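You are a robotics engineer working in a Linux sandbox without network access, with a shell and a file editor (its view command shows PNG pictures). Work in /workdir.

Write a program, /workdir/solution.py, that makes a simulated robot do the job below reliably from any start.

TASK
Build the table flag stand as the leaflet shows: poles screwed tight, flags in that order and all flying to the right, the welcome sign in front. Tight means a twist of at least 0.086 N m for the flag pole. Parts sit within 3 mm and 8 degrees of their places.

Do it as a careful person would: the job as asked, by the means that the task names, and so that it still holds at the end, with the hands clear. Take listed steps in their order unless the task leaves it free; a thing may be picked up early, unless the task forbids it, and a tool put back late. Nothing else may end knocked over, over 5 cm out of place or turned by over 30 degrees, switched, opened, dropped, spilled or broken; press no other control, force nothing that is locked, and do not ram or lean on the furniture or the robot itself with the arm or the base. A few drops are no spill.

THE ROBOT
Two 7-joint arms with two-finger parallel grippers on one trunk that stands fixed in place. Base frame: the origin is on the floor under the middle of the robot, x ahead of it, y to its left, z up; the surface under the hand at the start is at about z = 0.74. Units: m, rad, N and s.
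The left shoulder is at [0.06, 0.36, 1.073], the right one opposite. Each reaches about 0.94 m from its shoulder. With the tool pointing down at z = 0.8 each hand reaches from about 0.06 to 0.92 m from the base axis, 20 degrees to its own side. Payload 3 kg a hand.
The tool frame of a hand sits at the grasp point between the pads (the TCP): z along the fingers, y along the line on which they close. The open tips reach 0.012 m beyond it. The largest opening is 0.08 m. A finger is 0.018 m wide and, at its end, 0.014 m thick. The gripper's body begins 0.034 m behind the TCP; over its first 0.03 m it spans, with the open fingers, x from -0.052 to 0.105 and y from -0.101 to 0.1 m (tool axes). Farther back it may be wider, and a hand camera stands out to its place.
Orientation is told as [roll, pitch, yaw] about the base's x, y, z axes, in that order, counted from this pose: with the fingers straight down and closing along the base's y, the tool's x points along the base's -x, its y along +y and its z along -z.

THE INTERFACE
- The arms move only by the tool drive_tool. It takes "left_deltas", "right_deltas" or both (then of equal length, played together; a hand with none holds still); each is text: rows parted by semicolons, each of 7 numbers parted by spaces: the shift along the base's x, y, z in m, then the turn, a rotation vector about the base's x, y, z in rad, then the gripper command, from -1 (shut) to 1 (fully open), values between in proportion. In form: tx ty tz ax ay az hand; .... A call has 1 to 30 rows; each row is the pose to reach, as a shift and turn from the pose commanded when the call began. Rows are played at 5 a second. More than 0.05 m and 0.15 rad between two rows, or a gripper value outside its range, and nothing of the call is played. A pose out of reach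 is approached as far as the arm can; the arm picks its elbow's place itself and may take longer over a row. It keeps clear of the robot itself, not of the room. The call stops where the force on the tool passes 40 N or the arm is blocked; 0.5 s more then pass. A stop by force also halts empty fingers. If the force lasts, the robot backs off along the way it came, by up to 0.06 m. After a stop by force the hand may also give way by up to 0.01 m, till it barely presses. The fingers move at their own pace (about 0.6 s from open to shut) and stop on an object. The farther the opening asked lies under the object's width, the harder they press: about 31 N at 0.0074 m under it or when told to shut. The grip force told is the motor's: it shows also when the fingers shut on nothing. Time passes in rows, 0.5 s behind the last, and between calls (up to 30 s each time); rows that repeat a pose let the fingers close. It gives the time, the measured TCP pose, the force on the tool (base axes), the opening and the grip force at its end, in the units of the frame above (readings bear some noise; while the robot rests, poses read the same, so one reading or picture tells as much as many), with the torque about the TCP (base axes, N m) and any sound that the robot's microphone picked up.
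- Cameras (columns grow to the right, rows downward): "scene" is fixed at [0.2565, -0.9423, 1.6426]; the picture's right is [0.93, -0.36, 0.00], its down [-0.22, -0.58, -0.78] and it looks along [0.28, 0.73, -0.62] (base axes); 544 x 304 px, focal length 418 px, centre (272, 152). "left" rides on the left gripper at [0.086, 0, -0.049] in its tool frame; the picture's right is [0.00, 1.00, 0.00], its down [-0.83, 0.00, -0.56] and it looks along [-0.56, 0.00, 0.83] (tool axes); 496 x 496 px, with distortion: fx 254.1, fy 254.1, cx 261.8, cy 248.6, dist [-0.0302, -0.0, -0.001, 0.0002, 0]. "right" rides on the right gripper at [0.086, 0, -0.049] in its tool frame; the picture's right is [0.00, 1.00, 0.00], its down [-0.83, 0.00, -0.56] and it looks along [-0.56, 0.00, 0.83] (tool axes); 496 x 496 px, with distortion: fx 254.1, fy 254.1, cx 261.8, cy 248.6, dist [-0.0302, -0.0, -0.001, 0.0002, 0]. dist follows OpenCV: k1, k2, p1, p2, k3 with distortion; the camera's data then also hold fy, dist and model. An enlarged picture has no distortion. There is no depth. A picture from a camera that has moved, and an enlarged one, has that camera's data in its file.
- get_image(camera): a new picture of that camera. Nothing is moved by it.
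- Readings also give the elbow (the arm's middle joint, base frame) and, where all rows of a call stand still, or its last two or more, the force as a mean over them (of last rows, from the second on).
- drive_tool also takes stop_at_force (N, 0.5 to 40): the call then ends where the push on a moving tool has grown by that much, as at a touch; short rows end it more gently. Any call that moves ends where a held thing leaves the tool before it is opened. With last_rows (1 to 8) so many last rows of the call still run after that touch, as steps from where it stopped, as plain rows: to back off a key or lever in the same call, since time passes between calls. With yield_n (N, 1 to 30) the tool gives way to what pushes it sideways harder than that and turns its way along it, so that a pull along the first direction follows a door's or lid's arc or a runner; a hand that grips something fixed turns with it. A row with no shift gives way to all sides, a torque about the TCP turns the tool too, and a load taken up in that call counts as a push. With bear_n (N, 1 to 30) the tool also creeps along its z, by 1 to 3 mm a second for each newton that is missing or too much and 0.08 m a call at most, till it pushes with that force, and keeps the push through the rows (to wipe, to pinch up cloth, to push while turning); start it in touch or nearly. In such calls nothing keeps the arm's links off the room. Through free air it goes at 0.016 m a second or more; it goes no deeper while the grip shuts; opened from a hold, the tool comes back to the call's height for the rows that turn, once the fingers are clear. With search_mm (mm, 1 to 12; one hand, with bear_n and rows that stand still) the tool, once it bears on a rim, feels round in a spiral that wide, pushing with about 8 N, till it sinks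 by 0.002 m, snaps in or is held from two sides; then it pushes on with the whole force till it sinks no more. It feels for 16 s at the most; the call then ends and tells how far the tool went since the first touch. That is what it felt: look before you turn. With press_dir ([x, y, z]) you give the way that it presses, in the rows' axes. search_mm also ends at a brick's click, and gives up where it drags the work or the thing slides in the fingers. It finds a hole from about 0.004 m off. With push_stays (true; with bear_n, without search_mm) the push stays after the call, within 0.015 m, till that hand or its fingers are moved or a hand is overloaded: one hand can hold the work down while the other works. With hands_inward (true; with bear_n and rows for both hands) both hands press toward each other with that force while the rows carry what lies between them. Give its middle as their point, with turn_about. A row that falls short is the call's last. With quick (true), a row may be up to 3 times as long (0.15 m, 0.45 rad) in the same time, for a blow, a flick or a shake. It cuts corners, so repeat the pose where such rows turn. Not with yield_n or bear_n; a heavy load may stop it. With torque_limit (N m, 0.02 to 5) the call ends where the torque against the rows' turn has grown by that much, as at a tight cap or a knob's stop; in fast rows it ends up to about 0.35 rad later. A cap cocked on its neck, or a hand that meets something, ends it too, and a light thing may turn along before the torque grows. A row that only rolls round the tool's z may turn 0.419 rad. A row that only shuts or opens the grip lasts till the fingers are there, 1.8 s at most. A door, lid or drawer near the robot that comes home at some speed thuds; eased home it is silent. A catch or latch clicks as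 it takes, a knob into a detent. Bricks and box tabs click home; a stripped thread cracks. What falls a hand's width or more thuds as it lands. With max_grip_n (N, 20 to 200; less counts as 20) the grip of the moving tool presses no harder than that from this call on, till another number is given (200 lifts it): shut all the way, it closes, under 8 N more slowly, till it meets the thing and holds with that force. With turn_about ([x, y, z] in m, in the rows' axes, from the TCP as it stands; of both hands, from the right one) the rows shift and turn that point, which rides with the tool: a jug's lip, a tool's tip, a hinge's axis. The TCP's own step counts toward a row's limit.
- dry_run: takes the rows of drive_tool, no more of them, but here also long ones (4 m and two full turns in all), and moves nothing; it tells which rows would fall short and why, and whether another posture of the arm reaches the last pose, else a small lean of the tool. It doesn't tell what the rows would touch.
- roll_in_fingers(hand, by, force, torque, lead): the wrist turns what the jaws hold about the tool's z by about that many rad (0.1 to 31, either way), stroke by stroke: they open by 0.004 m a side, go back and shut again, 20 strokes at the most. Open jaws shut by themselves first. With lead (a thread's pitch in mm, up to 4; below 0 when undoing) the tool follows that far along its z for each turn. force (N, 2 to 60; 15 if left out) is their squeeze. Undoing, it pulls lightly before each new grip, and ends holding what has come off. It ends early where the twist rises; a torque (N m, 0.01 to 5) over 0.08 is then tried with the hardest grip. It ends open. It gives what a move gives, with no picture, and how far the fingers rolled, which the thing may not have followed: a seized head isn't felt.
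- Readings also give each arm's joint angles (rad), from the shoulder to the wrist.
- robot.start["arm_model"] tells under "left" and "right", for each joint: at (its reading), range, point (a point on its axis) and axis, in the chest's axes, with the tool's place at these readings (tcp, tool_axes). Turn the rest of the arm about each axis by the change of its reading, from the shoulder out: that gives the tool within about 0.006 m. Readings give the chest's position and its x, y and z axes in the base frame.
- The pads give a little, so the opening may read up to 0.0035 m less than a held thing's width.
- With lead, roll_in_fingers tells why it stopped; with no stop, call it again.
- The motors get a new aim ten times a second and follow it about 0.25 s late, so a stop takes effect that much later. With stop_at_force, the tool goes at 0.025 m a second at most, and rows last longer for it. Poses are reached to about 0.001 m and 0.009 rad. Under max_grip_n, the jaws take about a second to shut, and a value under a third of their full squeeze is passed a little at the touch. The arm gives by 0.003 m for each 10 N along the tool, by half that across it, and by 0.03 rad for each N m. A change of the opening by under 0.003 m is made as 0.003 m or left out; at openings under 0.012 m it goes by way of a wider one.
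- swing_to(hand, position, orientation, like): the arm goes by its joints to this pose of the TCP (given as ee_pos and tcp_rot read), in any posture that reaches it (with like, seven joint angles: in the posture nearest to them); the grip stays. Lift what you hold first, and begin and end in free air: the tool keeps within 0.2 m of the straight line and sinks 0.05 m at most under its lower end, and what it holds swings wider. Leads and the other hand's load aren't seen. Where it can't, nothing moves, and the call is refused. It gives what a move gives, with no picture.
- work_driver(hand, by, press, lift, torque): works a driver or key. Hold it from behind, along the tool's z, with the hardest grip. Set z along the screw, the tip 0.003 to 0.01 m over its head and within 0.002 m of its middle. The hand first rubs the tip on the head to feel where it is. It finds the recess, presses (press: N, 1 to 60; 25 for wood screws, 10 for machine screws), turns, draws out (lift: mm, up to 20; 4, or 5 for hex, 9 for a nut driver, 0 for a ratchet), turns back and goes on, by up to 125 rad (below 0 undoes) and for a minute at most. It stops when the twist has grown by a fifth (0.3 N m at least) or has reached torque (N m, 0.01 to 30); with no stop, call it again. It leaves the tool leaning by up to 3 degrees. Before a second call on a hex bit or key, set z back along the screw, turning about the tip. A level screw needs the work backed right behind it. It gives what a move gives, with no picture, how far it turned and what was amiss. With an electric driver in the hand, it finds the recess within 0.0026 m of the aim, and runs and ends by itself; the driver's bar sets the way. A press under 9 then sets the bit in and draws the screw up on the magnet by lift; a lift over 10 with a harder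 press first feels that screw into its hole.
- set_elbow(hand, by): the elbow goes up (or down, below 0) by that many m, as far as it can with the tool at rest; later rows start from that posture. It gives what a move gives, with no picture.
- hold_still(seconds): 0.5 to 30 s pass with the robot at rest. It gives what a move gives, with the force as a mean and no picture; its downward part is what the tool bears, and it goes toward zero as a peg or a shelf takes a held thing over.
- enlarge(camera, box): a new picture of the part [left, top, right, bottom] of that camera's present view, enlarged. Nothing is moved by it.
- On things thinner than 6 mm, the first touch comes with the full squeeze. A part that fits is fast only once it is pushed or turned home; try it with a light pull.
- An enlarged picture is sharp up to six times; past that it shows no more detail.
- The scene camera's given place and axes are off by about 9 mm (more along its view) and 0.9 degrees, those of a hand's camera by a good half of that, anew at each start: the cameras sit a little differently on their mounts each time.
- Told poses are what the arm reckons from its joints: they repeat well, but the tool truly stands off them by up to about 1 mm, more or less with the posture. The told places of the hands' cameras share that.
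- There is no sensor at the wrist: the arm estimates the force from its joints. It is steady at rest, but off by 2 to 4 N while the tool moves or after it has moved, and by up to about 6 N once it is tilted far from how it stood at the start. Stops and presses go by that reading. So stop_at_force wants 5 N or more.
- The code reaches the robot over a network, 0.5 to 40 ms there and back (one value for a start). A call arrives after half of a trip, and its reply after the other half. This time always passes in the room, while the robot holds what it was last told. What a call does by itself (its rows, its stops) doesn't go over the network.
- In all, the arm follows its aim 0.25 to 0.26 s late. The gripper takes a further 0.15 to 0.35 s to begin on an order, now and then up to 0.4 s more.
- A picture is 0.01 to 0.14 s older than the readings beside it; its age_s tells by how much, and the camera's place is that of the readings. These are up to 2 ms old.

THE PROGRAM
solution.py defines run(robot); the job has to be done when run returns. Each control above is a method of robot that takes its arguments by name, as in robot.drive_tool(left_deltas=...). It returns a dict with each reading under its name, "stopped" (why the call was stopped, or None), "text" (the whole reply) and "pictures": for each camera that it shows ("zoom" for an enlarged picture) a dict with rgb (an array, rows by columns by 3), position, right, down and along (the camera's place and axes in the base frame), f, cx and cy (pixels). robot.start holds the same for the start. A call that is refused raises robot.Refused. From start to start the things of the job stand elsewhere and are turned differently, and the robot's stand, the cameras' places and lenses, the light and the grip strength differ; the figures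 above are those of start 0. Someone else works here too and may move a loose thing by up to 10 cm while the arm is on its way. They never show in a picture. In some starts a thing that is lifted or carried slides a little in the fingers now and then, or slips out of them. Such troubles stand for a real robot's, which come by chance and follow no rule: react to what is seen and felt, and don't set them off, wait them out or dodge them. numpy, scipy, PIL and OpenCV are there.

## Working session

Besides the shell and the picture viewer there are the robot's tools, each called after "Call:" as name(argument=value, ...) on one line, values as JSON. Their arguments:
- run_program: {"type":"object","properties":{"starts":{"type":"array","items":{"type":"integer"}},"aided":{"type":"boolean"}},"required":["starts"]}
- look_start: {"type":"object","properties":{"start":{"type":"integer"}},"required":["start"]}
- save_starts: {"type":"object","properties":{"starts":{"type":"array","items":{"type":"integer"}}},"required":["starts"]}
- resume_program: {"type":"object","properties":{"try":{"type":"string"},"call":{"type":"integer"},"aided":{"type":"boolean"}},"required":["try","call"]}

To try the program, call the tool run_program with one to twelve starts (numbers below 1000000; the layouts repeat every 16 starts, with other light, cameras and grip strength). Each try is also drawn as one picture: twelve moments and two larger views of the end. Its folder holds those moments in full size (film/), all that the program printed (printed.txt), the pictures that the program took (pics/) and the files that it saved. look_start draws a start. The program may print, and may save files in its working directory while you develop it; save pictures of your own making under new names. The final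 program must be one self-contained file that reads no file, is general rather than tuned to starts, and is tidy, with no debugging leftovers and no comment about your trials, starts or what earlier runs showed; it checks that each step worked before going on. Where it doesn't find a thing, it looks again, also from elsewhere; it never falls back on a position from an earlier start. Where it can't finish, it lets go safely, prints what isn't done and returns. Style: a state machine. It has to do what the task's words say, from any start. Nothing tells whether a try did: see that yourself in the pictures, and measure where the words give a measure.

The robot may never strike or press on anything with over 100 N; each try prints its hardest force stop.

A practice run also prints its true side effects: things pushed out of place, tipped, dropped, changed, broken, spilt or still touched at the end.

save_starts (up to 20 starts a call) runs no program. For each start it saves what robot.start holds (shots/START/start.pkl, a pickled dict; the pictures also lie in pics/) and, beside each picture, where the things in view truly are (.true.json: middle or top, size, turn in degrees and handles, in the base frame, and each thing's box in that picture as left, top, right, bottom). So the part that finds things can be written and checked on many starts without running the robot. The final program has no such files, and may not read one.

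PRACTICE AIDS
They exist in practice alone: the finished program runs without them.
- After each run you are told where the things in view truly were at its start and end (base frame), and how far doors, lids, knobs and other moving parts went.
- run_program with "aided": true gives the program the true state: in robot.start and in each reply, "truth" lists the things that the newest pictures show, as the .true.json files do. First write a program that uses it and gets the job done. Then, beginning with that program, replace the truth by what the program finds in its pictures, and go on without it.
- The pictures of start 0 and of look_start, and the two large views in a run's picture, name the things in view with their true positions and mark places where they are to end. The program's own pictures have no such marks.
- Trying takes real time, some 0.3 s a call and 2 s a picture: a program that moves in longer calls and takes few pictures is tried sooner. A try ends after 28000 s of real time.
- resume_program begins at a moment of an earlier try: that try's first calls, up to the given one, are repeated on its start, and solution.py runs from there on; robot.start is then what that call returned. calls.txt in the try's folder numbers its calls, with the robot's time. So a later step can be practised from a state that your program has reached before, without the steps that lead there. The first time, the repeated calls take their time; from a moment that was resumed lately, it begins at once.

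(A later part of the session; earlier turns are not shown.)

```bash
cd /workdir && cat src/k_job.py; cat o_log.py dev.py mont.py
```

```text
# ------------------------------------------------------------------ the job

class State(enum.Enum):
    """The states of the job; each value names the method of Job that does the state's step."""
    SURVEY = "survey"
    CALIBRATE = "calibrate"
    CHOOSE = "choose"
    SWING = "swing_flag"
    TAKE = "take_part"
    PUT_DOWN = "put_part_down"
    FIT = "fit_part"
    TIGHTEN = "tighten"
    REVISIT = "revisit"
    CHECK = "check"
    MEND = "mend"
    RECOVER = "recover"
    FINISH = "finish"
    END = None


PATIENCE = 8        # so many setbacks in a row are borne
MOST_STEPS = 400


class Job(Worker):
    """The state machine.  Each state's method does its step and returns the next state."""

    def __init__(self, robot):
        super().__init__(robot)
        self.state = State.SURVEY
        self.views = []         # the pictures of the last survey
        self.plan = NO_PLAN
        self.post = None        # the post that is being worked on
        self.setbacks = 0       # since a part was last found to sit as it should
        self.inspected = False  # whether the flags have been looked at again, after everything else

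    def run(self):
        for count in itertools.count():
            if self.state is State.END:
                return
            if self.setbacks > PATIENCE or count > MOST_STEPS:
                self.state = State.FINISH
            self.state = self.step()

    def step(self):
        try:
            return getattr(self, self.state.value)()
        except (Trouble, self.robot.Refused) as trouble:
            print(f"{self.state.name}: {trouble}")
            self.setbacks += 1
            return State.RECOVER

    # -------- the states

    def survey(self):
        self.photograph()
        if not all(arm.camera.calibrated for arm in self.arms):
            self.find_fixtures()
            self.find_loose_parts()
            return State.CALIBRATE
        self.follow_fixtures()
        self.find_loose_parts()
        return State.CHOOSE

    def calibrate(self):
        for arm in self.arms:
            if not arm.camera.calibrated:
                self.calibrate_arm(arm)
        self.find_fixtures()
        self.find_loose_parts()
        return State.CHOOSE

    def choose(self):
        """Picks the next thing to do, in the leaflet's order."""
        scene = self.scene
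        if self.load:
            return State.PUT_DOWN if self.plan.post is None or self.setbacks % 3 == 0 else State.FIT
        for kind in STEPS:
            for part in scene.mounted(kind):
                if not part.done:
                    self.plan, self.post = Plan(0.0, None, part), part.post
                    return State.MEND if kind == "pole" else State.REVISIT
            if scene.empty_posts(kind):
                return self.choose_part(kind)
        if self.inspected:
            return State.FINISH
        self.inspected = True
        for flag in scene.mounted("flag"):
            flag.done = False
        return State.CHOOSE

    def choose_part(self, kind):
        scene, planner = self.scene, self.planner
        if kind == "pole" and not scene.mounted(kind):
            self.plan, self.post = planner.fetch(planner.hemmed_in()), SLOT_POST
            if self.plan.cost < math.inf:
                return State.TAKE
        self.post = scene.empty_posts(kind)[-1]
        things = [thing for thing in scene.loose(kind) if kind != "flag" or thing.colour == FLAG_ORDER[self.post]]
        if not things:
            raise Trouble(f"a {kind} is missing")
        self.plan = planner.next_move(things, self.post)
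        return State.SWING if self.plan.swing else State.TAKE

    def swing_flag(self):
        self.swing(self.plan.thing, self.plan.swing)
        return State.CHOOSE

    def take_part(self):
        self.take(self.plan.arm, self.plan.thing, self.plan.grasp)
        return State.PUT_DOWN if self.plan.post is None else State.FIT

    def put_part_down(self):
        self.put_down(self.post)
        return State.CHOOSE

    def fit_part(self):
        if self.load.kind == "sign":
            self.slot_in(self.post)
        else:
            self.drive_home(self.thread_on(self.post), self.post)
        return State.TIGHTEN if self.plan.thing.kind == "pole" else State.CHECK

    def tighten(self):
        self.wrench(self.plan.arm, self.plan.thing)
        self.plan.thing.done, self.setbacks = True, 0
        return State.CHOOSE

    def revisit(self):
        part = self.plan.thing
        arm, pose = self.planner.viewpoint(part)
        self.plan, arm.asked = self.plan._replace(arm=arm), WIDE[part.kind]
        self.travel(arm, pose)
        return State.CHECK

    def check(self):
        part = self.plan.thing
        high, turned = self.check_seat(self.plan.arm, part)
        if high > 2 * MM or abs(turned) > math.radians(4):
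            self.setbacks += 1
            return State.MEND
        part.done, self.setbacks = True, 0
        return State.CHOOSE

    def mend(self):
        part = self.plan.thing
        arm, grasp = self.planner.regrasp(part)
        self.plan = Plan(0.0, arm, part, grasp, part.post)
        self.reseat(arm, part, grasp)
        return State.TIGHTEN if part.kind == "pole" else State.CHECK

    def recover(self):
        """Gets clear of what went wrong, so that the table can be looked at anew."""
        if self.aim:
            arm, pose = self.aim
            arm.shunned.append(pose)
            self.aim = None
        if self.load:
            self.check_hold(self.post)
        for arm in self.arms:
            self.back_off(arm)
        for part in self.scene.things:
            if part.kind in STEPS and not part.done and part.doubts > 1:
                part.post = None
        return State.SURVEY

    def finish(self):
        """Lets go of whatever is held, takes the hands away and tells what is not done."""
        for action in [self.set_down_load, self.drop_load] + [functools.partial(self.park, arm) for arm in self.arms]:
            try:
                action()
            except (Trouble, self.robot.Refused) as trouble:
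                print(f"FINISH: {trouble}")
        undone = [f"{kind} ({count})" for kind in STEPS
                  if (count := len(self.scene.empty_posts(kind)) + sum(not part.done for part in self.scene.mounted(kind)))]
        print("Not done: " + ", ".join(undone) if undone else "The flag stand is built.")
        return State.END

    def set_down_load(self):
        if self.load:
            self.back_off(self.holder)
            self.put_down(self.post)

    def drop_load(self):
        """Lowers the held part onto whatever is under it."""
        if self.load:
            arm = self.holder
            self.lower(TABLE, Arm.GENTLE)
            self.unload(self.load_pose)
            self.back_off(arm)

    # -------- finding things

    def photograph(self):
        """Takes pictures of the whole table; after a setback it takes them from other places."""
        shift = 0.04 * math.sin(2.0 * self.setbacks)
        self.views = []
        for arm, ys in zip(self.arms, ((0.40, 0.16), (-0.35, -0.08))):
            self.make_way(arm)
            views = []
            for x, y in ((0.42, ys[0]), (0.66, ys[0]), (0.66, ys[1]), (0.42, ys[1])):
                self.aloft(arm, x + shift, y - abs(shift))
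                views.append(arm.picture([42, 0, 482, 440]))
                if arm is self.holder:
                    views[-1].carried = [self.load_pose(piece) for piece in self.load.shape]
            arm.camera.grey = table_tint(views)
            self.views += views

    def find_fixtures(self):
        """Lays out the scene from scratch: the base, the block with the poles, and the rack with the flags and the sign."""
        survey = Survey(self.views)
        base, (block, poles), flags = survey.base(), survey.block(), survey.flags()
        if base is None or block is None or len(poles) < len(POSTS) or len(flags) < len(POSTS):
            raise Trouble("the base, the poles and the flags are not all to be seen")
        things = [Thing("base", base), Thing("block", block), Thing("rack", flags["green"])]
        things += [Thing("stud", Pose(base(STUD_PLACES[post])), post=post) for post in POSTS]
        things += [Thing("pole", Pose(place)) for place in poles]
        things += [Thing("flag", pose, colour) for colour, pose in flags.items()]
        self.scene.things = things + [Thing("sign", flags["green"] @ Pose(SIGN_IN_RACK))]

    def masked_survey(self):
        """The survey, less the parts whose places are known and which could be taken for others."""
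        survey = Survey(self.views)
        survey.hide([piece for part in self.scene.things for piece in part.pieces
                     if part.kind in STEPS and part is not self.load and (part.done or not part.doubts)
                     and (part.post is not None or part.kind not in ("rosette", "finial"))])
        return survey

    def follow_fixtures(self):
        for fixture in self.scene.loose(*FIXTURES):
            pose = self.masked_survey().moved(fixture)
            if pose:
                self.scene.move_fixture(fixture, pose)

    def find_loose_parts(self):
        """Finds the rosettes and the finials that are neither held nor mounted, and what else is in the way."""
        scene, survey = self.scene, self.masked_survey()
        for kind, places in zip(("rosette", "finial"), survey.loose_parts(scene.loose(*FIXTURES))):
            known = [part for part in scene.loose(kind) if part is not self.load]
            hidden = [part for part in known if not part.doubts and all(flat_distance(part.pose.p, p) > 0.015 for p in places)]
            scene.things = [thing for thing in scene.things if thing not in known]
            wanted = len(POSTS) - sum(thing.kind == kind for thing in scene.things)
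            scene.things += ([Thing(kind, Pose(place)) for place in places] + hidden)[:wanted]
        scene.wall = survey.wall()
        scene.clutter = survey.clutter([piece for thing in scene.things for piece in thing.pieces])

    def calibration_poses(self, arm, place):
        middle = arm.twisted(place, np.zeros(3), 0.0).yaw
        groups = [[Pose(at_height(place, TABLE + height), tool_frame(middle + yaw)) for yaw in yaws]
                  for height, yaws in ((0.28, (0, -1.5, 1.5)), (0.12, (1.5, 0, -1.5)))]
        for shift, roll in ((0.05, 0), (-0.05, 0), (0, 0.4), (0, -0.4)):
            groups.append([Pose(place, tool_frame(middle, 0, roll)) @ Pose([0, shift, -0.135])])
        return groups

    def calibrate_arm(self, arm):
        """Finds the true place of an arm's camera by looking at one small part from many sides."""
        scene = self.scene

        def awkwardness(part):
            poses = sum(self.calibration_poses(arm, part.pose.p), [])
            return (effort(arm, poses, Arm.OPEN, scene.points()) + flat_distance(part.pose.p, (0.58, 0.12 * arm.side))
                    + 1.2 * (part.kind == "rosette"))       # a rosette's flank mirrors the table

        part = min(scene.loose("rosette", "finial"), key=awkwardness, default=None)
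        if part is None or awkwardness(part) == math.inf:
            raise Trouble(f"the {arm.name} camera has nothing to be calibrated by")
        groups = self.calibration_poses(arm, part.pose.p)
        views = []
        for poses in groups:
            views.append([])
            for pose in poses:
                self.travel(arm, pose)
                views[-1].append(arm.look(part.pose.p + 0.01 * UP, 0.038))
        screens = [piece for other in scene.loose(*ROUND) if other is not part for piece in other.pieces]
        if not calibrate(arm.camera, views, part.shape, part.pose.p, screens):
            self.aim = arm, groups[0][0]
            raise Trouble(f"the pictures of the {arm.name} camera do not agree")


def run(robot):
    Job(robot).run()
import pickle,time,os,traceback
np.set_printoptions(precision=2,suppress=True,linewidth=220)
class Logged:
    def __init__(s,robot,n=0): s._r=robot; s.n=n; s.start=robot.start; s.Refused=robot.Refused; s.last=robot.start
    def __getattr__(s,k):
        f=getattr(s._r,k)
        def g(**kw):
            s.n+=1; o=f(**kw)
            if k not in('enlarge','get_image','dry_run'):
                s.last=o
                h=kw.get('hand') or ('left' if 'left_deltas' in kw else 'right'); ex={a:b for a,b in kw.items() if 'deltas' not in a and a not in('hand','position','orientation','like')}
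                rows=kw.get(h+'_deltas','').split(';')
                if VERB or ex or o['stopped']:
                    print('  #%d %s %s n%d %s p%s F%s T%s op%.1f g%.0f %s'%(s.n,k[:5],h[0],len(rows),ex or '',np.round(np.array(o[h+'_ee_pos'])*1000,1).tolist(),o[h+'_contact_force'],o[h+'_wrist_torque'],o[h+'_opening']*1000,o[h+'_grasp_force'],(o['stopped'] or '')[:60]),
                          {a:b for a,b in o.items() if not a.startswith(('left','right','chest','stopped')) and a not in('text','stopped','clock','pictures','truth')} or '')
            return o
        return g
VERB=False; LOG=[None]; FITS=[]
_fit=fit
def fit(views,shape,guess,feature,spread,reach,behind=(),pivot=(0,0,0)):
    p,q=_fit(views,shape,guess,feature,spread,reach,behind,pivot)
    if spread[0]!=30 and shape is not SIGN_EDGE:
        d=guess.inverse()@p; n=LOG[0].n; v=views[-1]; name='fit_%03d_%d'%(n,len(FITS)); FITS.append(name)
        print('  %s q%.2f d%s r%s'%(name,q,d.p*1000,np.round(turn_of(d.R)*1000)))
        im=v.rgb[...,::-1].copy(); m=cv2.dilate(v.cover(v.hand_pieces()+list(behind)),np.ones((7,7),np.uint8))
        P,_=outline(v,[p(x) for x in shape],m,5.0)
        for x in v.project(P): cv2.circle(im,tuple(np.round(x).astype(int)),1,(255,0,255),-1)
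        im=im[::-1,::-1].copy(); cv2.putText(im,'%s %.2f'%(name[4:],q),(5,22),0,0.7,(255,255,255),2); cv2.imwrite(name+'.jpg',im)
        pickle.dump(dump((views,shape,guess,spread,reach,list(behind),pivot,getattr(feature,'__name__',''),[c.cell_contents for c in feature.__closure__ or ()])),open(name+'.pkl','wb'))
    return p,q
def dump(o,memo=None):
    memo={} if memo is None else memo
    if type(o) in(list,tuple): return type(o)(dump(x,memo) for x in o)
    if isinstance(o,dict): return {k:dump(v,memo) for k,v in o.items() if k not in('pictures','truth') }
    if isinstance(o,Logged): return {'@':'robot'}
    if isinstance(o,State): return {'@':'State','v':o.name}
    if isinstance(o,Plan): return {'@':'Plan','v':[dump(x,memo) for x in o]}
    if type(o).__name__ in globals() and type(o) is globals()[type(o).__name__] and hasattr(o,'__dict__') and not isinstance(o,Rotation):
        if id(o) not in memo:
            memo[id(o)]=d={'@':type(o).__name__}; d.update({k:dump(v,memo) for k,v in o.__dict__.items() if k!='views'})
        return memo[id(o)]
    return o
def undump(o,robot=None,memo=None):
    memo={} if memo is None else memo
    if isinstance(o,(list,tuple)): return type(o)(undump(x,robot,memo) for x in o)
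    if isinstance(o,dict):
        if o.get('@')=='robot': return robot
        if o.get('@')=='State': return State[o['v']]
        if o.get('@')=='Plan': return Plan(*undump(o['v'],robot,memo))
        if '@' in o:
            if id(o) not in memo:
                c=globals()[o['@']]; memo[id(o)]=x=c.__new__(c); x.__dict__.update({k:undump(v,robot,memo) for k,v in o.items() if k!='@'})
            return memo[id(o)]
        return {k:undump(v,robot,memo) for k,v in o.items()}
    return o
def checkpoint(job,name=''):
    print('== checkpoint',job.robot.n,name); pickle.dump(dump(job),open('job_%03d.pkl'%job.robot.n,'wb'))
def begin(robot):
    if 'RESUME' in globals():
        r=LOG[0]=Logged(robot,RESUME[0]); job=undump(pickle.loads(RESUME[1]),r); job.views=[]
        for a in job.arms: a.reply=robot.start
        for t in job.scene.things: t.__dict__={**Thing('pole',None).__dict__,**t.__dict__}
        return job
    LOG[0]=Logged(robot); return Job(LOG[0])
def snap(arm,name,pts,margin):
    v=arm.look(pts,margin); cv2.imwrite('snap_%03d_%s.jpg'%(LOG[0].n,name),v.rgb[::-1,::-1,::-1]); return v
import glob,pickle,time,sys
for f in sorted(glob.glob('/workdir/src/*.py')): exec(compile(open(f).read(),f,'exec'))
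np.set_printoptions(precision=2,suppress=True,linewidth=200)
def draw(view,pieces,sc=1,col=(255,0,255),im=None,hid=True):
    if im is None: im=cv2.resize(view.rgb,None,fx=sc,fy=sc,interpolation=cv2.INTER_CUBIC)[...,::-1].copy()
    m=view.cover(view.hand_pieces()) if hid else np.zeros(view.rgb.shape[:2],np.uint8)
    if len(pieces):
      P,n=outline(view,pieces,m)
      for p in view.project(P): cv2.circle(im,tuple(np.round((p+0.5)*sc-0.5).astype(int)),1 if sc>1 else 0,col,-1)
    return im
def grid(ims,cols,name='v/a.png',flip=True,sc=1):
    ims=[i[::-1,::-1] if flip else i for i in ims]; ims=ims+[ims[0]*0]*(-len(ims)%cols)
    g=np.vstack([np.hstack(ims[i:i+cols]) for i in range(0,len(ims),cols)])
    cv2.imwrite('/workdir/'+name,g if sc==1 else cv2.resize(g,None,fx=sc,fy=sc,interpolation=cv2.INTER_AREA))
def load(s):
    r=glob.glob('/workdir/runs/00[67]_start%d'%s)[0]
    st,log=pickle.load(open(r+'/log.pkl','rb')); cal=pickle.load(open('/workdir/cal.pkl','rb'))[s]
    C={h:Camera() for h in HANDS}
    for h in HANDS: C[h].__dict__.update(cal[h])
    return C,log,[View(e['pic'],C[e['hand']]) for e in log if e['tag']=='survey']
def mkview(d):
    v=View.__new__(View); v.__dict__.update(d); v.told=Pose(**d['told']); c=Camera(); c.__dict__.update(d['camera']); v.camera=c; return v
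def meas(r):
    log,T=pickle.load(open('/workdir/runs/%s/log.pkl'%r,'rb'))
    return [(e['tag'],mkview(e['v'])) for e in log],[Thing(k,Pose(**p),c) for k,c,p in T]
def pfit(views,fn,p0,feature,windows=(14,10,7,4,3,3),hide=None,sig=3.0):
    p0=np.array(p0,float); p=p0.copy(); maps=[feature(*v.tints()).astype(np.float32) for v in views]
    masks=[cv2.dilate(v.cover(v.hand_pieces()+(hide or [])),np.ones((7,7),np.uint8)) for v in views]
    def sd(v,piece,spots):
        h=cv2.convexHull(v.project(piece).astype(np.float32),returnPoints=False)[:,0]; q=v.project(piece)[h]; e=np.roll(q,-1,0)-q; l=np.linalg.norm(e,axis=1); k=l>1e-3
        n=np.c_[e[k,1],-e[k,0]]/l[k,None]; return (spots@n.T-(q[k]*n).sum(1)).max(1)
    for w in windows:
        M=[]; P=fn(p)
        for v,m,mask in zip(views,maps,masks):
            allm=v.cover(P)|mask
            for i,piece in enumerate(P):
                pts,n=outline(v,[piece],allm)
                if len(pts)<2: continue
                px=v.project(pts); o,s=nearest_edges(m,px,n,w); M.append((v,i,px+n*o[:,None],ramp(s,0.02,0.1)/np.sqrt(1+(o/(0.35*w))**2)))
        def res(q):
            P=fn(q); return np.concatenate([wt*sd(v,P[i],sp) for v,i,sp,wt in M]+[(q-p0)/sig])
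        r=least_squares(res,p,max_nfev=10,diff_step=None,x_scale=1.0); p=r.x
    return p,np.sqrt(np.mean(r.fun**2))
import sys
from PIL import Image
# mont.py out cols scale rot files...
out,cols,sc,rot=sys.argv[1],int(sys.argv[2]),float(sys.argv[3]),int(sys.argv[4])
ims=[Image.open(f).convert('RGB') for f in sys.argv[5:]]
ims=[i.rotate(rot,expand=True).resize((int((i.width if rot%180==0 else i.height)*sc),int((i.height if rot%180==0 else i.width)*sc)),Image.LANCZOS) for i in ims]
w=max(i.width for i in ims);h=max(i.height for i in ims)
W=Image.new('RGB',(w*cols,h*((len(ims)+cols-1)//cols)))
for k,i in enumerate(ims): W.paste(i,(w*(k%cols),h*(k//cols)))
W.save(out)
```

```bash
cd /workdir && ls runs/ | tail -20; ls runs/036_start3 | head -80; for s in 3 10; do echo ---- $s; grep -n -B14 -A3 '!!' runs/036_start$s/printed.txt | cut -c1-220 | grep -v '^[0-9]*-   T' | head -120; done
```

```text
034_start14
034_start2
034_start3
034_start5
034_start6
034_start7
034_start8
035_start5
036_start0
036_start1
036_start10
036_start11
036_start13
036_start14
036_start2
036_start3
036_start5
036_start7
036_start8
036_start9
calls.txt
film
film.png
fit_082_0.jpg
fit_082_0.pkl
fit_087_1.jpg
fit_087_1.pkl
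fit_091_2.jpg
fit_091_2.pkl
fit_091_3.jpg
fit_091_3.pkl
fit_098_4.jpg
fit_098_4.pkl
fit_100_5.jpg
fit_100_5.pkl
fit_107_6.jpg
fit_107_6.pkl
fit_111_7.jpg
fit_111_7.pkl
fit_111_8.jpg
fit_111_8.pkl
fit_121_9.jpg
fit_121_9.pkl
fit_127_10.jpg
fit_127_10.pkl
fit_132_11.jpg
fit_132_11.pkl
fit_136_12.jpg
fit_136_12.pkl
fit_136_13.jpg
fit_136_13.pkl
fit_145_14.jpg
fit_145_14.pkl
fit_149_15.jpg
fit_149_15.pkl
fit_157_16.jpg
fit_157_16.pkl
fit_193_17.jpg
fit_193_17.pkl
fit_198_18.jpg
fit_198_18.pkl
fit_202_19.jpg
fit_202_19.pkl
fit_202_20.jpg
fit_202_20.pkl
fit_212_21.jpg
fit_212_21.pkl
fit_216_22.jpg
fit_216_22.pkl
fit_221_23.jpg
fit_221_23.pkl
fit_225_24.jpg
fit_225_24.pkl
fit_230_25.jpg
fit_230_25.pkl
fit_234_26.jpg
fit_234_26.pkl
fit_243_27.jpg
fit_243_27.pkl
fit_248_28.jpg
fit_248_28.pkl
fit_248_29.jpg
fit_248_29.pkl
fit_261_30.jpg
fit_261_30.pkl
fit_276_31.jpg
fit_276_31.pkl
fit_281_32.jpg
fit_281_32.pkl
fit_286_33.jpg
fit_286_33.pkl
fit_286_34.jpg
fit_286_34.pkl
fit_301_35.jpg
fit_301_35.pkl
fit_315_36.jpg
fit_315_36.pkl
fit_320_37.jpg
fit_320_37.pkl
fit_325_38.jpg
---- 3
37-  fit_136_12 q1.00 d[-0.4   0.03  0.26] r[3. 5. 0.]
38-  fit_136_13 q1.00 d[0.4  2.49 0.  ] r[0. 0. 0.]
39-  #141 drive l n8 {'stop_at_force': 7} p[572.8, 101.1, 797.8] F[1.9, -0.5, 0.3] T[-0.17, 0.45, 0.07] op32.8 g39  
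40-  #142 drive l n4 {'stop_at_force': 8} p[572.7, 101.0, 784.8] F[2.0, -1.3, 0.3] T[0.0, 0.2, 0.06] op32.8 g39  
41-== 144 CHECK t242 w287
42-  fit_145_14 q0.97 d[-0.08 -0.25 -1.01] r[-0. -0.  0.]
43-check rosette 1 -1.0 0.0
44-== 145 CHOOSE t242 w288
45-== 145 TAKE t242 w289 rosette 0 left 1.6 
46-  fit_149_15 q0.98 d[ 1.86  1.08 -0.05] r[-0.  0.  0.]
47-  #151 drive l n4 {'stop_at_force': 9} p[719.3, 189.0, 753.9] F[3.6, -0.6, 1.9] T[-0.16, 0.39, 0.09] op49.9 g0  
48-  fit_157_16 q1.00 d[-0.5   0.31  0.05] r[-8. -1.  0.]
49-== 157 FIT t261 w307
50-  #158 drive l n13  p[719.1, 189.7, 871.7] F[1.5, 1.2, 1.0] T[-0.14, 0.23, -0.01] op0.0 g31 stopped in row 4 (left hand): the held thing left the tool;  
51:!! 158 FIT: the part has slipped out of the left hand ['thread_on', 'line_up', 'travel', 'swing_over', 'play', 'call']
52-   text: ["left joints allow a turn about the tool's z of: [5.236, -1.396]", 'stopped in row 4 (left hand): the held thing left the tool; the commanded pose is now the measured one'] [[0.262, 0.635, -0.01, 1.679, 0.01
--
160-  #373 drive l n8 {'stop_at_force': 7} p[572.3, 201.3, 952.0] F[-0.7, -1.3, 1.9] T[-0.11, 0.15, 0.02] op5.5 g39 stopped in row 8 (left hand): the force on the tool changed  
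161-  #374 roll_ l n1 {'by': 31, 'force': 30, 'torque': 0.1, 'lead': 1.0} p[572.0, 201.0, 949.8] F[0.4, -0.6, 0.3] T[0.01, 0.25, 0.06] op12.5 g0  {'fingers rolled': 17.977, 'strokes': 7}
162-  #375 roll_ l n1 {'by': 31, 'force': 30, 'torque': 0.1, 'lead': 1.0} p[572.4, 200.7, 948.8] F[1.4, -1.0, -0.8] T[-0.11, 0.31, -0.09] op12.5 g0 the twist at the wrist rose to the torque asked for {'fingers rolled': 7
163-== 377 TIGHTEN t1048 w1309
164-  fit_382_45 q0.91 d[-2.32  0.94 -2.13] r[-1.  0.  0.]
165-== 396 CHOOSE t1079 w1351
166-== 396 TAKE t1079 w1352 green 3 right 1.6 fetch
167-  fit_402_46 q1.00 d[-0.12  4.27 -0.02] r[ -1.  -0. -38.]
168-  fit_402_47 q0.35 d[-0.59  4.1  -0.  ] r[-0. -0.  6.]
169-  fit_402_48 q0.42 d[ 0.72  4.06 -0.01] r[  -1.    0. -142.]
170-  #404 drive r n7 {'stop_at_force': 9} p[706.9, -162.3, 808.2] F[1.5, -1.1, -0.4] T[-0.03, 0.07, 0.0] op23.4 g0  
171-  fit_407_49 q0.93 d[ 0.33 -0.    0.62] r[-3. -0.  6.]
172-== 407 PUT_DOWN t1100 w1376
173-  fit_411_50 q0.47 d[-0.27  1.49 -0.2 ] r[-20.  -3.  22.]
174:!! 411 PUT_DOWN: the flag has shifted in the fingers ['put_down', 'check_load']
175-   text: ["right joints allow a turn about the tool's z of: [4.014, -2.967]"] [[-0.461, -0.702, -0.012, 2.588, -0.009, 1.255, -0.468], [0.834, 0.456, 0.063, 2.18, 0.501, 0.459, -1.66]]
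--
203-   B flag yellow None [0.782, -0.168, 0.756] -90 
204-   B flag blue None [0.822, -0.17, 0.756] -90 
205-   B sign  None [0.658, -0.208, 0.746] -90 
206-   B rosette  1 [0.572, 0.1, 0.769] -60 
207-   B rosette  3 [0.573, -0.101, 0.77] 45 
208-   B rosette  2 [0.573, -0.001, 0.769] 60 
209-   B rosette  0 [0.573, 0.2, 0.769] -120 
210-   B finial  None [0.41, -0.002, 0.74] 0 
211-   B finial  None [0.493, -0.397, 0.74] 0 
212-   B finial  None [0.485, -0.38, 0.74] 0 
213-   B finial  None [0.788, -0.348, 0.74] 0 
214-== 442 CHOOSE t1149 w1474
215-== 442 PUT_DOWN t1149 w1474
216-  fit_446_51 q0.25 d[0.03 0.11 0.3 ] r[-3.  3.  1.]
217:!! 446 PUT_DOWN: the flag has shifted in the fingers ['put_down', 'check_load']
218-   text: ["right joints allow a turn about the tool's z of: [2.967, -4.363]"] [[-0.454, -0.702, -0.019, 2.587, -0.012, 1.257, -0.466], [0.78, 0.443, 0.112, 2.307, -0.08, 0.138, -0.101]]
--
246-   B flag yellow None [0.782, -0.168, 0.756] -90 
247-   B flag blue None [0.822, -0.17, 0.756] -90 
248-   B sign  None [0.658, -0.208, 0.746] -90 
249-   B rosette  1 [0.572, 0.1, 0.769] -60 
250-   B rosette  3 [0.573, -0.101, 0.77] 45 
251-   B rosette  2 [0.573, -0.001, 0.769] 60 
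252-   B rosette  0 [0.573, 0.2, 0.769] -120 
253-   B finial  None [0.41, -0.002, 0.74] 0 
254-   B finial  None [0.493, -0.395, 0.74] 0 
255-   B finial  None [0.79, -0.352, 0.74] 0 
256-   B finial  None [0.605, -0.367, 0.74] 0 
257-== 477 CHOOSE t1199 w1566
258-== 477 PUT_DOWN t1199 w1566
259-  fit_481_52 q0.29 d[-0.04  0.03 -0.03] r[-0. -0.  0.]
260:!! 481 PUT_DOWN: the flag has shifted in the fingers ['put_down', 'check_load']
261-   text: ["right joints allow a turn about the tool's z of: [4.538, -2.443]"] [[-0.456, -0.702, -0.019, 2.587, -0.012, 1.257, -0.466], [0.827, 0.485, 0.045, 2.093, 0.396, 0.644, -2.089]]
---- 10
36-  fit_136_11 q1.00 d[-0.55 -0.02  0.01] r[ 3.  5. -0.]
37-== 136 FIT t222 w279
38-  fit_140_12 q1.00 d[ 0.04  0.07 -0.01] r[-6.  4.  0.]
39-  fit_140_13 q0.96 d[ 0.7   0.08 -0.  ] r[-0.  0. -0.]
40-  #142 drive l n8 {'stop_at_force': 7} p[424.6, -177.7, 797.3] F[-0.7, 0.1, 1.3] T[-0.16, -0.06, -0.02] op32.5 g36  
41-  #143 drive l n4 {'stop_at_force': 8} p[425.1, -178.0, 784.0] F[0.0, -1.2, 2.1] T[0.16, 0.06, -0.01] op32.5 g36  
42-== 145 CHECK t240 w298
43-  fit_146_14 q0.95 d[ 0.15  0.26 -0.37] r[-0. -0.  0.]
44-check rosette 1 -0.4 0.0
45-== 146 CHOOSE t240 w299
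46-== 146 TAKE t240 w301 rosette 0 left 1.7 fetch
47-  fit_150_15 q0.93 d[ 0.8   0.72 -0.03] r[ 0. -0.  0.]
48-  #152 drive l n4 {'stop_at_force': 9} p[826.0, 20.8, 757.3] F[-1.9, 1.3, 0.7] T[-0.29, -0.29, -0.05] op50.5 g0  
49-  #154 drive l n5  p[826.0, 21.5, 787.1] F[-0.7, 0.5, -0.3] T[-0.13, -0.19, -0.03] op0.0 g0 stopped in row 5 (left hand): the held thing left the tool;  
50:!! 154 TAKE: the part has slipped out of the left hand ['take', 'move', 'follow', 'play', 'call']
51-   text: ["left joints allow a turn about the tool's z of: [1.222, -5.061]", 'stopped in row 5 (left hand): the held thing left the tool; the commanded pose is now the measured one'] [[0.51, 1.19, -0.127, 1.044, -0.16
--
92-  fit_189_16 q0.93 d[ 1.75  1.   -0.02] r[0. 0. 0.]
93-  #191 drive l n4 {'stop_at_force': 9} p[823.7, 20.6, 756.8] F[-0.7, 0.1, 3.2] T[0.12, -0.06, 0.09] op49.9 g0  
94-  fit_194_17 q0.96 d[-1.2   0.04  0.47] r[5. 3. 0.]
95-== 194 PUT_DOWN t318 w382
96-  fit_198_18 q0.94 d[-0.5   0.01  0.85] r[  1. -25.   0.]
97-  #200 drive l n6 {'stop_at_force': 8} p[529.0, -0.4, 758.4] F[0.7, -1.3, 1.0] T[0.16, 0.04, -0.25] op32.8 g36  
98-  fit_203_19 q0.93 d[ 0.81 -0.16 -0.03] r[ 0. -0.  0.]
99-== 203 CHOOSE t339 w406
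100-== 203 TAKE t339 w407 rosette 0 left 1.3 
101-  fit_206_20 q0.96 d[-0.04 -0.15 -0.04] r[ 0.  0. -0.]
102-  #208 drive l n4 {'stop_at_force': 9} p[528.3, -0.3, 753.9] F[-2.0, -0.6, 3.1] T[-0.09, -0.27, -0.06] op49.6 g0  
103-  fit_213_21 q1.00 d[-0.48  0.01  0.08] r[-3. -8. -0.]
104-== 213 FIT t355 w420
105-  #214 drive l n13  p[529.5, -0.6, 849.4] F[-0.7, 0.9, 0.6] T[-0.25, -0.16, -0.03] op2.0 g0 stopped in row 3 (left hand): the held thing left the tool;  
106:!! 214 FIT: the part has slipped out of the left hand ['thread_on', 'line_up', 'travel', 'swing_over', 'play', 'call']
107-   text: ["left joints allow a turn about the tool's z of: [2.094, -4.887]", 'stopped in row 3 (left hand): the held thing left the tool; the commanded pose is now the measured one'] [[0.183, 0.513, 0.476, 2.051, -0.
--
179-== 304 TIGHTEN t626 w757
180-  fit_309_35 q0.93 d[-0.54  1.2  -2.19] r[ 1. -3. -0.]
181-== 324 CHOOSE t659 w792
182-== 324 TAKE t659 w793 pole 2 left 0.3 
183-  fit_328_36 q0.99 d[0.57 2.17 0.07] r[ 2.  8. -0.]
184-  #330 drive l n9 {'stop_at_force': 9} p[727.2, 203.0, 914.5] F[-1.5, 0.8, 1.5] T[-0.01, -0.3, 0.13] op26.1 g0  
185-  fit_333_37 q0.98 d[ 1.12 -0.01 -0.79] r[  1. -10.   0.]
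186-== 333 FIT t676 w808
187-  fit_338_38 q0.86 d[ 0.42  0.03 -0.26] r[-0.  1. -0.]
188-  fit_338_39 q0.98 d[-0.71  0.66 -0.  ] r[ 0. -0. -0.]
189-  #344 drive l n8 {'stop_at_force': 7} p[404.5, -80.3, 951.4] F[0.0, 0.6, 3.2] T[-0.18, -0.16, -0.18] op5.5 g36  
190-  #345 roll_ l n1 {'by': 31, 'force': 30, 'torque': 0.1, 'lead': 1.0} p[404.5, -79.0, 949.2] F[-0.9, -0.9, -0.1] T[0.05, -0.21, 0.04] op12.5 g0  {'fingers rolled': 17.802, 'strokes': 7}
191-  #346 roll_ l n1 {'by': 31, 'force': 30, 'torque': 0.1, 'lead': 1.0} p[405.2, -80.1, 947.5] F[-0.7, 1.4, 0.5] T[-0.14, -0.01, -0.01] op12.5 g0 the twist at the wrist rose to the torque asked for {'fingers rolled': 7
192-== 348 TIGHTEN t814 w996
193:!! 348 TIGHTEN: there is no room to tighten a pole ['wrench']
194-   text: ["left joints allow a turn about the tool's z of: [2.967, -2.793]"] [[0.398, 0.136, 0.522, 2.117, -0.098, 0.915, -0.731], [-0.667, -0.541, -0.007, 2.475, -0.003, 1.21, -0.672]]
--
238-== 385 TIGHTEN t924 w1129
239-  fit_390_41 q0.92 d[ 0.09 -0.15  0.08] r[-1. -1.  0.]
240-== 400 CHOOSE t954 w1159
241-== 400 TAKE t954 w1160 pole 1 left 0.2 
242-  fit_406_42 q0.99 d[1.05 2.54 0.11] r[8. 6. 0.]
243-  #408 drive l n10 {'stop_at_force': 9} p[796.1, 191.3, 915.4] F[-1.1, -0.5, 0.2] T[-0.17, -0.18, -0.2] op25.5 g0  
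244-  fit_411_43 q0.96 d[-0.1   0.01 -0.04] r[ 1. -3. -0.]
245-== 411 FIT t976 w1179
246-  fit_416_44 q0.90 d[ 1.21 -0.   -0.49] r[ 0. -7.  0.]
247-  fit_416_45 q0.98 d[-0.65  0.56 -0.  ] r[-0. -0. -0.]
248-  #422 drive l n8 {'stop_at_force': 7} p[424.8, -177.8, 952.2] F[-2.9, -1.8, -1.8] T[0.02, -0.14, 0.09] op5.5 g36 stopped in row 8 (left hand): the force on the tool changed  
249-  #423 roll_ l n1 {'by': 31, 'force': 30, 'torque': 0.1, 'lead': 1.0} p[424.4, -177.7, 949.2] F[0.2, 0.5, 1.6] T[-0.07, -0.04, 0.07] op12.5 g0  {'fingers rolled': 17.977, 'strokes': 7}
250-  #424 roll_ l n1 {'by': 31, 'force': 30, 'torque': 0.1, 'lead': 1.0} p[424.7, -178.0, 947.4] F[-3.3, 1.1, 0.2] T[-0.24, -0.47, -0.09] op12.5 g0 the twist at the wrist rose to the torque asked for {'fingers rolled': 
251-== 426 TIGHTEN t1115 w1402
252:!! 429 TIGHTEN: there is no room to tighten a pole ['wrench']
253-   text: [] [[1.047, 0.326, 0.019, 1.658, -0.003, 1.157, 1.665], [-0.665, -0.543, -0.007, 2.478, -0.005, 1.203, -0.67]]
--
297-== 465 TIGHTEN t1182 w1501
298-  fit_470_47 q0.86 d[-0.58 -0.65  0.23] r[-0. -0. -0.]
299-== 483 CHOOSE t1213 w1546
300-== 483 TAKE t1213 w1547 pole 0 left 0.2 
301-  fit_489_48 q1.00 d[1.72 2.47 0.11] r[ 9.  6. -0.]
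302-  #491 drive l n10 {'stop_at_force': 9} p[807.4, 259.9, 914.5] F[-0.4, -0.1, 2.0] T[-0.04, 0.01, -0.05] op26.4 g0  
303-  fit_494_49 q0.94 d[-0.53  0.01  0.31] r[2. 6. 0.]
304-== 494 FIT t1234 w1572
305-  fit_499_50 q0.94 d[ 1.64  0.08 -0.85] r[ -0. -13.   0.]
306-  fit_499_51 q0.93 d[ 1.01 -0.47 -0.  ] r[-0.  0. -0.]
307-  #501 drive l n8 {'stop_at_force': 7} p[443.6, -276.2, 951.4] F[2.4, 3.0, -0.1] T[-0.32, 0.05, -0.05] op5.5 g36  
308-  #502 roll_ l n1 {'by': 31, 'force': 30, 'torque': 0.1, 'lead': 1.0} p[443.8, -275.8, 948.7] F[-1.6, 1.3, 2.0] T[-0.3, -0.19, 0.0] op12.5 g0  {'fingers rolled': 19.722, 'strokes': 7}
309-  #503 roll_ l n1 {'by': 31, 'force': 30, 'torque': 0.1, 'lead': 1.0} p[443.5, -275.9, 947.8] F[-1.3, -1.3, 0.7] T[-0.07, -0.08, -0.08] op12.5 g0 the twist at the wrist rose to the torque asked for {'fingers rolled':
310-== 505 TIGHTEN t1359 w1790
311:!! 508 TIGHTEN: there is no room to tighten a pole ['wrench']
312-   text: [] [[1.086, 0.691, 0.035, 1.086, -0.019, 1.367, 1.658], [-0.661, -0.541, -0.01, 2.475, -0.007, 1.21, -0.667]]
--
383-== 608 CHECK t1574 w2025
384-  fit_609_68 q0.97 d[-0.03 -0.15 -0.99] r[0. 0. 0.]
385-  fit_609_69 q0.34 d[ 0.01 -0.15 -0.97] r[ 0.  0. 44.]
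386-  fit_609_70 q0.35 d[-0.05 -0.16 -0.95] r[ -0.   0. -54.]
387-check flag 3 -1.0 -0.1
388-== 609 CHOOSE t1574 w2026
389-== 609 TAKE t1574 w2027 red 2 right 0.6 fetch
390-  fit_615_71 q1.00 d[ 0.8   1.67 -0.1 ] r[ -3.   0. -41.]
391-  fit_615_72 q0.36 d[ 0.66  1.92 -0.  ] r[ 0. -0. 14.]
392-  fit_615_73 q0.33 d[1.26 1.58 0.  ] r[ -0.  -0. -78.]
393-  #617 drive r n6 {'stop_at_force': 9} p[734.3, -206.9, 807.4] F[-1.1, -0.9, -2.6] T[0.02, -0.11, 0.13] op23.8 g0  
394-  fit_621_74 q1.00 d[ 0.14 -0.11  1.12] r[-1.  3. -4.]
395-== 621 PUT_DOWN t1594 w2044
396-  fit_625_75 q0.34 d[-0.5  -1.2  -1.55] r[  6.  62. -27.]
397:!! 625 PUT_DOWN: the flag has shifted in the fingers ['put_down', 'check_load']
398-   text: ["right joints allow a turn about the tool's z of: [2.443, -4.014]"] [[-0.33, -0.771, -0.01, 2.63, -0.01, 1.281, -0.333], [0.525, 0.826, 0.0, 1.48, -0.003, 0.834, 0.012]]
--
426-   B flag yellow None [0.77, -0.208, 0.756] -90 
427-   B flag blue None [0.81, -0.21, 0.756] -90 
428-   B sign  None [0.645, -0.25, 0.746] -90 
429-   B rosette  3 [0.386, 0.018, 0.77] 71 
430-   B rosette  1 [0.425, -0.177, 0.77] -64 
431-   B rosette  2 [0.406, -0.079, 0.77] -94 
432-   B rosette  0 [0.445, -0.276, 0.769] -109 
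433-   B finial  None [0.528, -0.505, 0.74] 0 
434-   B finial  None [0.622, -0.385, 0.74] 0 
435-   B finial  None [0.59, 0.0, 0.74] 0 
436-   B finial  None [0.67, -0.408, 0.74] 0 
437-== 656 CHOOSE t1638 w2102
438-== 656 PUT_DOWN t1638 w2102
439-  fit_660_76 q0.36 d[-0.15 -1.89 -1.74] r[ 16.  32. -15.]
440:!! 660 PUT_DOWN: the flag has shifted in the fingers ['put_down', 'check_load']
441-   text: ["right joints allow a turn about the tool's z of: [4.538, -1.92]"] [[-0.326, -0.77, -0.012, 2.628, -0.012, 1.283, -0.335], [0.494, 0.826, 0.042, 1.484, -0.04, 0.831, -2.063]]
--
469-   B flag yellow None [0.77, -0.208, 0.756] -90 
```

```bash
cd /workdir && python mont.py v/a.png 3 0.9 0 runs/036_start3/fit_407_49.jpg runs/036_start3/fit_411_50.jpg runs/036_start3/fit_446_51.jpg runs/036_start10/fit_621_74.jpg runs/036_start10/fit_625_75.jpg runs/036_start10/fit_660_76.jpg
```

```text
(no output)
```

View /workdir/v/a.png

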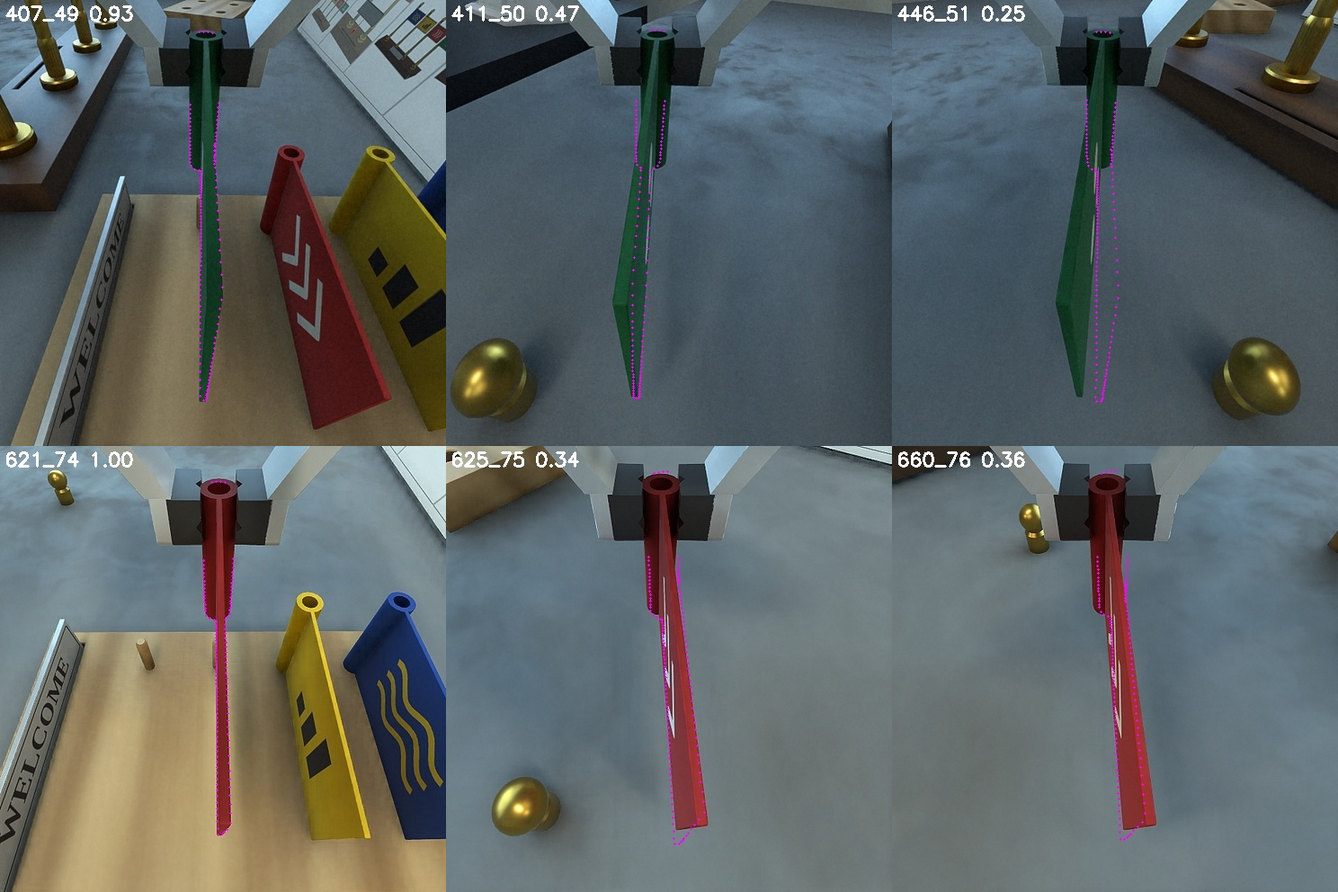

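```bash
cd /workdir && for s in 9 13; do echo ---- $s; grep -n -B16 -A1 '!!.*sticks' runs/036_start$s/printed.txt | cut -c1-200 | grep -v '^[0-9]*-   [TB] ' | head -70; done
```

```text
---- 9
290-  fit_544_90 q0.92 d[ 0.16 -0.68 -0.1 ] r[0. 0. 3.]
291-  fit_544_91 q0.33 d[ 1.17 -0.63 -0.05] r[-0.  0. 26.]
292-  fit_544_92 q0.39 d[ 0.51 -0.78 -0.07] r[  0.   0. -64.]
293-== 544 CHOOSE t1402 w1820
294-== 544 TAKE t1402 w1821 yellow 1 left 0.9 
295-  fit_550_93 q1.00 d[ 0.25 -0.85 -0.  ] r[-0.  0. -2.]
296-  fit_550_94 q0.45 d[ 0.39 -0.79  0.  ] r[-0.  0. 11.]
297-  fit_550_95 q0.45 d[ 0.14 -0.86 -0.  ] r[ -0.  -0. -18.]
298-  #552 drive l n7 {'stop_at_force': 9} p[499.7, -0.3, 791.6] F[0.9, 1.4, 0.3] T[-0.31, 0.01, -0.17] op24.1 g0  
299-  fit_555_96 q1.00 d[ 0.42 -0.05 -0.75] r[-7. -0.  6.]
300-== 555 FIT t1422 w1843
301-  fit_560_97 q1.00 d[ 2.05 -0.02 -0.89] r[  2. -20.   1.]
302-  fit_560_98 q0.98 d[-0.64 -0.53  0.  ] r[-0.  1. -0.]
303-  #564 drive l n8 {'stop_at_force': 7} p[650.4, 157.7, 1008.2] F[-0.4, 3.3, 1.1] T[-0.3, -0.19, -0.1] op11.2 g24  
304-  #565 drive l n16 {'stop_at_force': 8} p[650.7, 158.4, 986.1] F[0.3, 3.4, -3.1] T[-0.44, -0.12, -0.01] op11.2 g24 stopped in row 8 (left hand): the force on the tool changed  
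305-  #566 drive l n11 {'stop_at_force': 11} p[650.4, 158.7, 983.2] F[-0.4, 3.6, -0.8] T[-0.26, -0.1, -0.03] op11.2 g24 stopped in row 4 (left hand): the force on the tool changed  
306:!! 566 FIT: the flag sticks on its post ['drive_home']
307-   text: ["left joints allow a turn about the tool's z of: [2.618, -3.316]", "stopped in row 4 (left hand): the force on the tool changed by as much as was asked; the commanded pose now lies on th
--
346-== 595 CHOOSE t1470 w1927
347-== 595 FIT t1470 w1927
348-  fit_602_99 q0.98 d[ 2.    0.   -0.93] r[ 3. 11.  3.]
349-  fit_602_100 q1.00 d[ 0.17  0.24 -0.  ] r[-0.  0. -0.]
350-  #608 drive l n8 {'stop_at_force': 7} p[650.8, 156.5, 1008.1] F[0.4, 3.7, 1.3] T[-0.34, -0.03, -0.11] op11.2 g24  
351-  #609 drive l n16 {'stop_at_force': 8} p[651.1, 156.8, 996.0] F[0.9, 3.3, -0.5] T[-0.45, 0.0, -0.18] op11.2 g24 stopped in row 5 (left hand): the force on the tool changed  
352-  #610 drive l n13 {'stop_at_force': 11} p[651.2, 157.0, 994.1] F[-0.1, 3.3, -1.5] T[-0.32, 0.01, -0.2] op11.2 g24 stopped in row 4 (left hand): the force on the tool changed  
353:!! 610 FIT: the flag sticks on its post ['drive_home']
354-   text: ["left joints allow a turn about the tool's z of: [2.618, -3.316]", "stopped in row 4 (left hand): the force on the tool changed by as much as was asked; the commanded pose now lies on th
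---- 13
301-  fit_573_94 q0.99 d[-0.41 -0.09  0.06] r[ 1. -0. -0.]
302-  fit_573_95 q0.35 d[-0.52 -0.19  0.01] r[-0. -0. 59.]
303-  fit_573_96 q0.36 d[-0.53  0.01  0.02] r[  0.  -0. -48.]
304-== 573 CHOOSE t1373 w1726
305-== 573 TAKE t1373 w1726 blue 0 left 0.6 
306-  fit_579_97 q0.87 d[0.46 0.48 0.04] r[1. 1. 5.]
307-  fit_579_98 q0.45 d[0.43 0.49 0.01] r[-0.  0. 20.]
308-  fit_579_99 q0.45 d[0.55 0.34 0.02] r[ -0.   0. -20.]
309-  #581 drive l n7 {'stop_at_force': 9} p[410.5, 90.1, 792.5] F[0.2, 0.8, 2.4] T[-0.22, -0.27, 0.26] op23.8 g0  
310-  fit_584_100 q0.92 d[ 5.41 -0.32  2.56] r[-5. 74. -9.]
311-== 584 FIT t1393 w1748
312-  fit_589_101 q0.91 d[ 0.34 -0.12  0.17] r[ 4. 56. -2.]
313-  fit_589_102 q1.00 d[ 1.18  0.46 -0.  ] r[-0.  0.  0.]
314-  #595 drive l n8 {'stop_at_force': 7} p[636.5, 401.9, 1014.1] F[1.9, 1.1, 0.1] T[-0.12, 0.07, 0.2] op10.9 g38  
315-  #596 drive l n16 {'stop_at_force': 8} p[636.1, 401.4, 1008.5] F[2.8, 1.0, -0.6] T[-0.14, 0.21, 0.17] op10.9 g37 stopped in row 4 (left hand): the force on the tool changed  
316-  #597 drive l n15 {'stop_at_force': 11} p[636.5, 401.7, 1007.8] F[3.3, -0.5, -1.3] T[-0.04, 0.18, 0.21] op10.9 g37 stopped in row 3 (left hand): the force on the tool changed  
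317:!! 597 FIT: the flag sticks on its post ['drive_home']
318-   text: ["left joints allow a turn about the tool's z of: [1.745, -3.84]", "stopped in row 3 (left hand): the force on the tool changed by as much as was asked; the commanded pose now lies on the
--
357-== 626 CHOOSE t1445 w1842
358-== 626 FIT t1445 w1842
359-  fit_633_103 q0.66 d[-0.31  0.2   0.45] r[ 1. 45.  0.]
360-  fit_633_104 q1.00 d[-0.3  -0.22  0.  ] r[-0.  1. -0.]
361-  #635 drive l n8 {'stop_at_force': 7} p[636.3, 402.0, 1014.0] F[2.2, 0.4, 1.6] T[0.12, 0.11, 0.24] op10.5 g37  
362-  #636 drive l n16 {'stop_at_force': 8} p[636.4, 401.6, 1008.9] F[1.8, 1.9, 0.3] T[-0.4, -0.06, 0.17] op10.1 g37 stopped in row 4 (left hand): the force on the tool changed  
363-  #637 drive l n15 {'stop_at_force': 11} p[636.3, 401.8, 1008.4] F[0.7, 1.5, 0.2] T[-0.11, -0.14, 0.13] op10.1 g37 stopped in row 3 (left hand): the force on the tool changed  
364:!! 637 FIT: the flag sticks on its post ['drive_home']
365-   text: ["left joints allow a turn about the tool's z of: [1.745, -4.014]", "stopped in row 3 (left hand): the force on the tool changed by as much as was asked; the commanded pose now lies on th
--
404-== 666 CHOOSE t1499 w1925
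405-== 666 FIT t1499 w1925
406-  fit_673_105 q0.55 d[ 0.43  0.11 -0.18] r[ 0. 32. -1.]
407-  fit_673_106 q1.00 d[ 0.32 -0.02 -0.  ] r[ 0.  0. -0.]
408-  #676 drive l n8 {'stop_at_force': 7} p[635.7, 401.5, 1014.5] F[0.8, 0.0, 1.2] T[0.15, 0.05, 0.3] op10.1 g37  
409-  #677 drive l n17 {'stop_at_force': 8} p[636.1, 401.5, 1009.3] F[1.3, 0.2, -0.3] T[-0.1, 0.06, 0.1] op10.1 g37 stopped in row 4 (left hand): the force on the tool changed  
410-  #678 drive l n15 {'stop_at_force': 11} p[636.1, 401.6, 1008.8] F[2.1, -0.8, -0.6] T[-0.03, 0.15, -0.07] op10.1 g37 stopped in row 3 (left hand): the force on the tool changed  
411:!! 678 FIT: the flag sticks on its post ['drive_home']
412-   text: ["left joints allow a turn about the tool's z of: [1.745, -4.014]", "stopped in row 3 (left hand): the force on the tool changed by as much as was asked; the commanded pose now lies on th
```

```bash
cd /workdir && python mont.py v/a.png 4 0.75 0 runs/036_start13/fit_{579_97,584_100,589_101,673_105}.jpg runs/036_start9/fit_{550_93,555_96,560_97,602_99}.jpg; ls runs/036_start13/pics | sed -n '1,400p' | awk 'NR>120' | tr '\n' ' ' | cut -c1-1500
```

```text
238_zoom.json 238_zoom.png 244_zoom.json 244_zoom.png 247_zoom.json 247_zoom.png 250_zoom.json 250_zoom.png 253_zoom.json 253_zoom.png 260_zoom.json 260_zoom.png 269_zoom.json 269_zoom.png 273_zoom.json 273_zoom.png 279_zoom.json 279_zoom.png 281_zoom.json 281_zoom.png 288_zoom.json 288_zoom.png 292_zoom.json 292_zoom.png 301_zoom.json 301_zoom.png 305_zoom.json 305_zoom.png 311_zoom.json 311_zoom.png 315_zoom.json 315_zoom.png 320_zoom.json 320_zoom.png 325_zoom.json 325_zoom.png 330_zoom.json 330_zoom.png 334_zoom.json 334_zoom.png 340_zoom.json 340_zoom.png 344_zoom.json 344_zoom.png 350_zoom.json 350_zoom.png 355_zoom.json 355_zoom.png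 356_zoom.json 356_zoom.png 369_zoom.json 369_zoom.png 385_zoom.json 385_zoom.png 391_zoom.json 391_zoom.png 395_zoom.json 395_zoom.png 396_zoom.json 396_zoom.png 417_zoom.json 417_zoom.png 438_zoom.json 438_zoom.png 444_zoom.json 444_zoom.png 448_zoom.json 448_zoom.png 449_zoom.json 449_zoom.png 462_zoom.json 462_zoom.png 481_zoom.json 481_zoom.png 487_zoom.json 487_zoom.png 491_zoom.json 491_zoom.png 492_zoom.json 492_zoom.png 505_zoom.json 505_zoom.png 524_zoom.json 524_zoom.png 529_zoom.json 529_zoom.png 533_zoom.json 533_zoom.png 534_zoom.json 534_zoom.png 544_zoom.json 544_zoom.png 551_zoom.json 551_zoom.png 556_zoom.json 556_zoom.png 560_zoom.json 560_zoom.png 561_zoom.json 561_zoom.png 571_zoom.json 571_zoom.png 575_zoom.json 575_zoom.png 580_zoom.json 580_zoom.png 584_zoom.json 584_zoom.png 585_zoom.json 585_zoom.png 596_zoom.json 5
```

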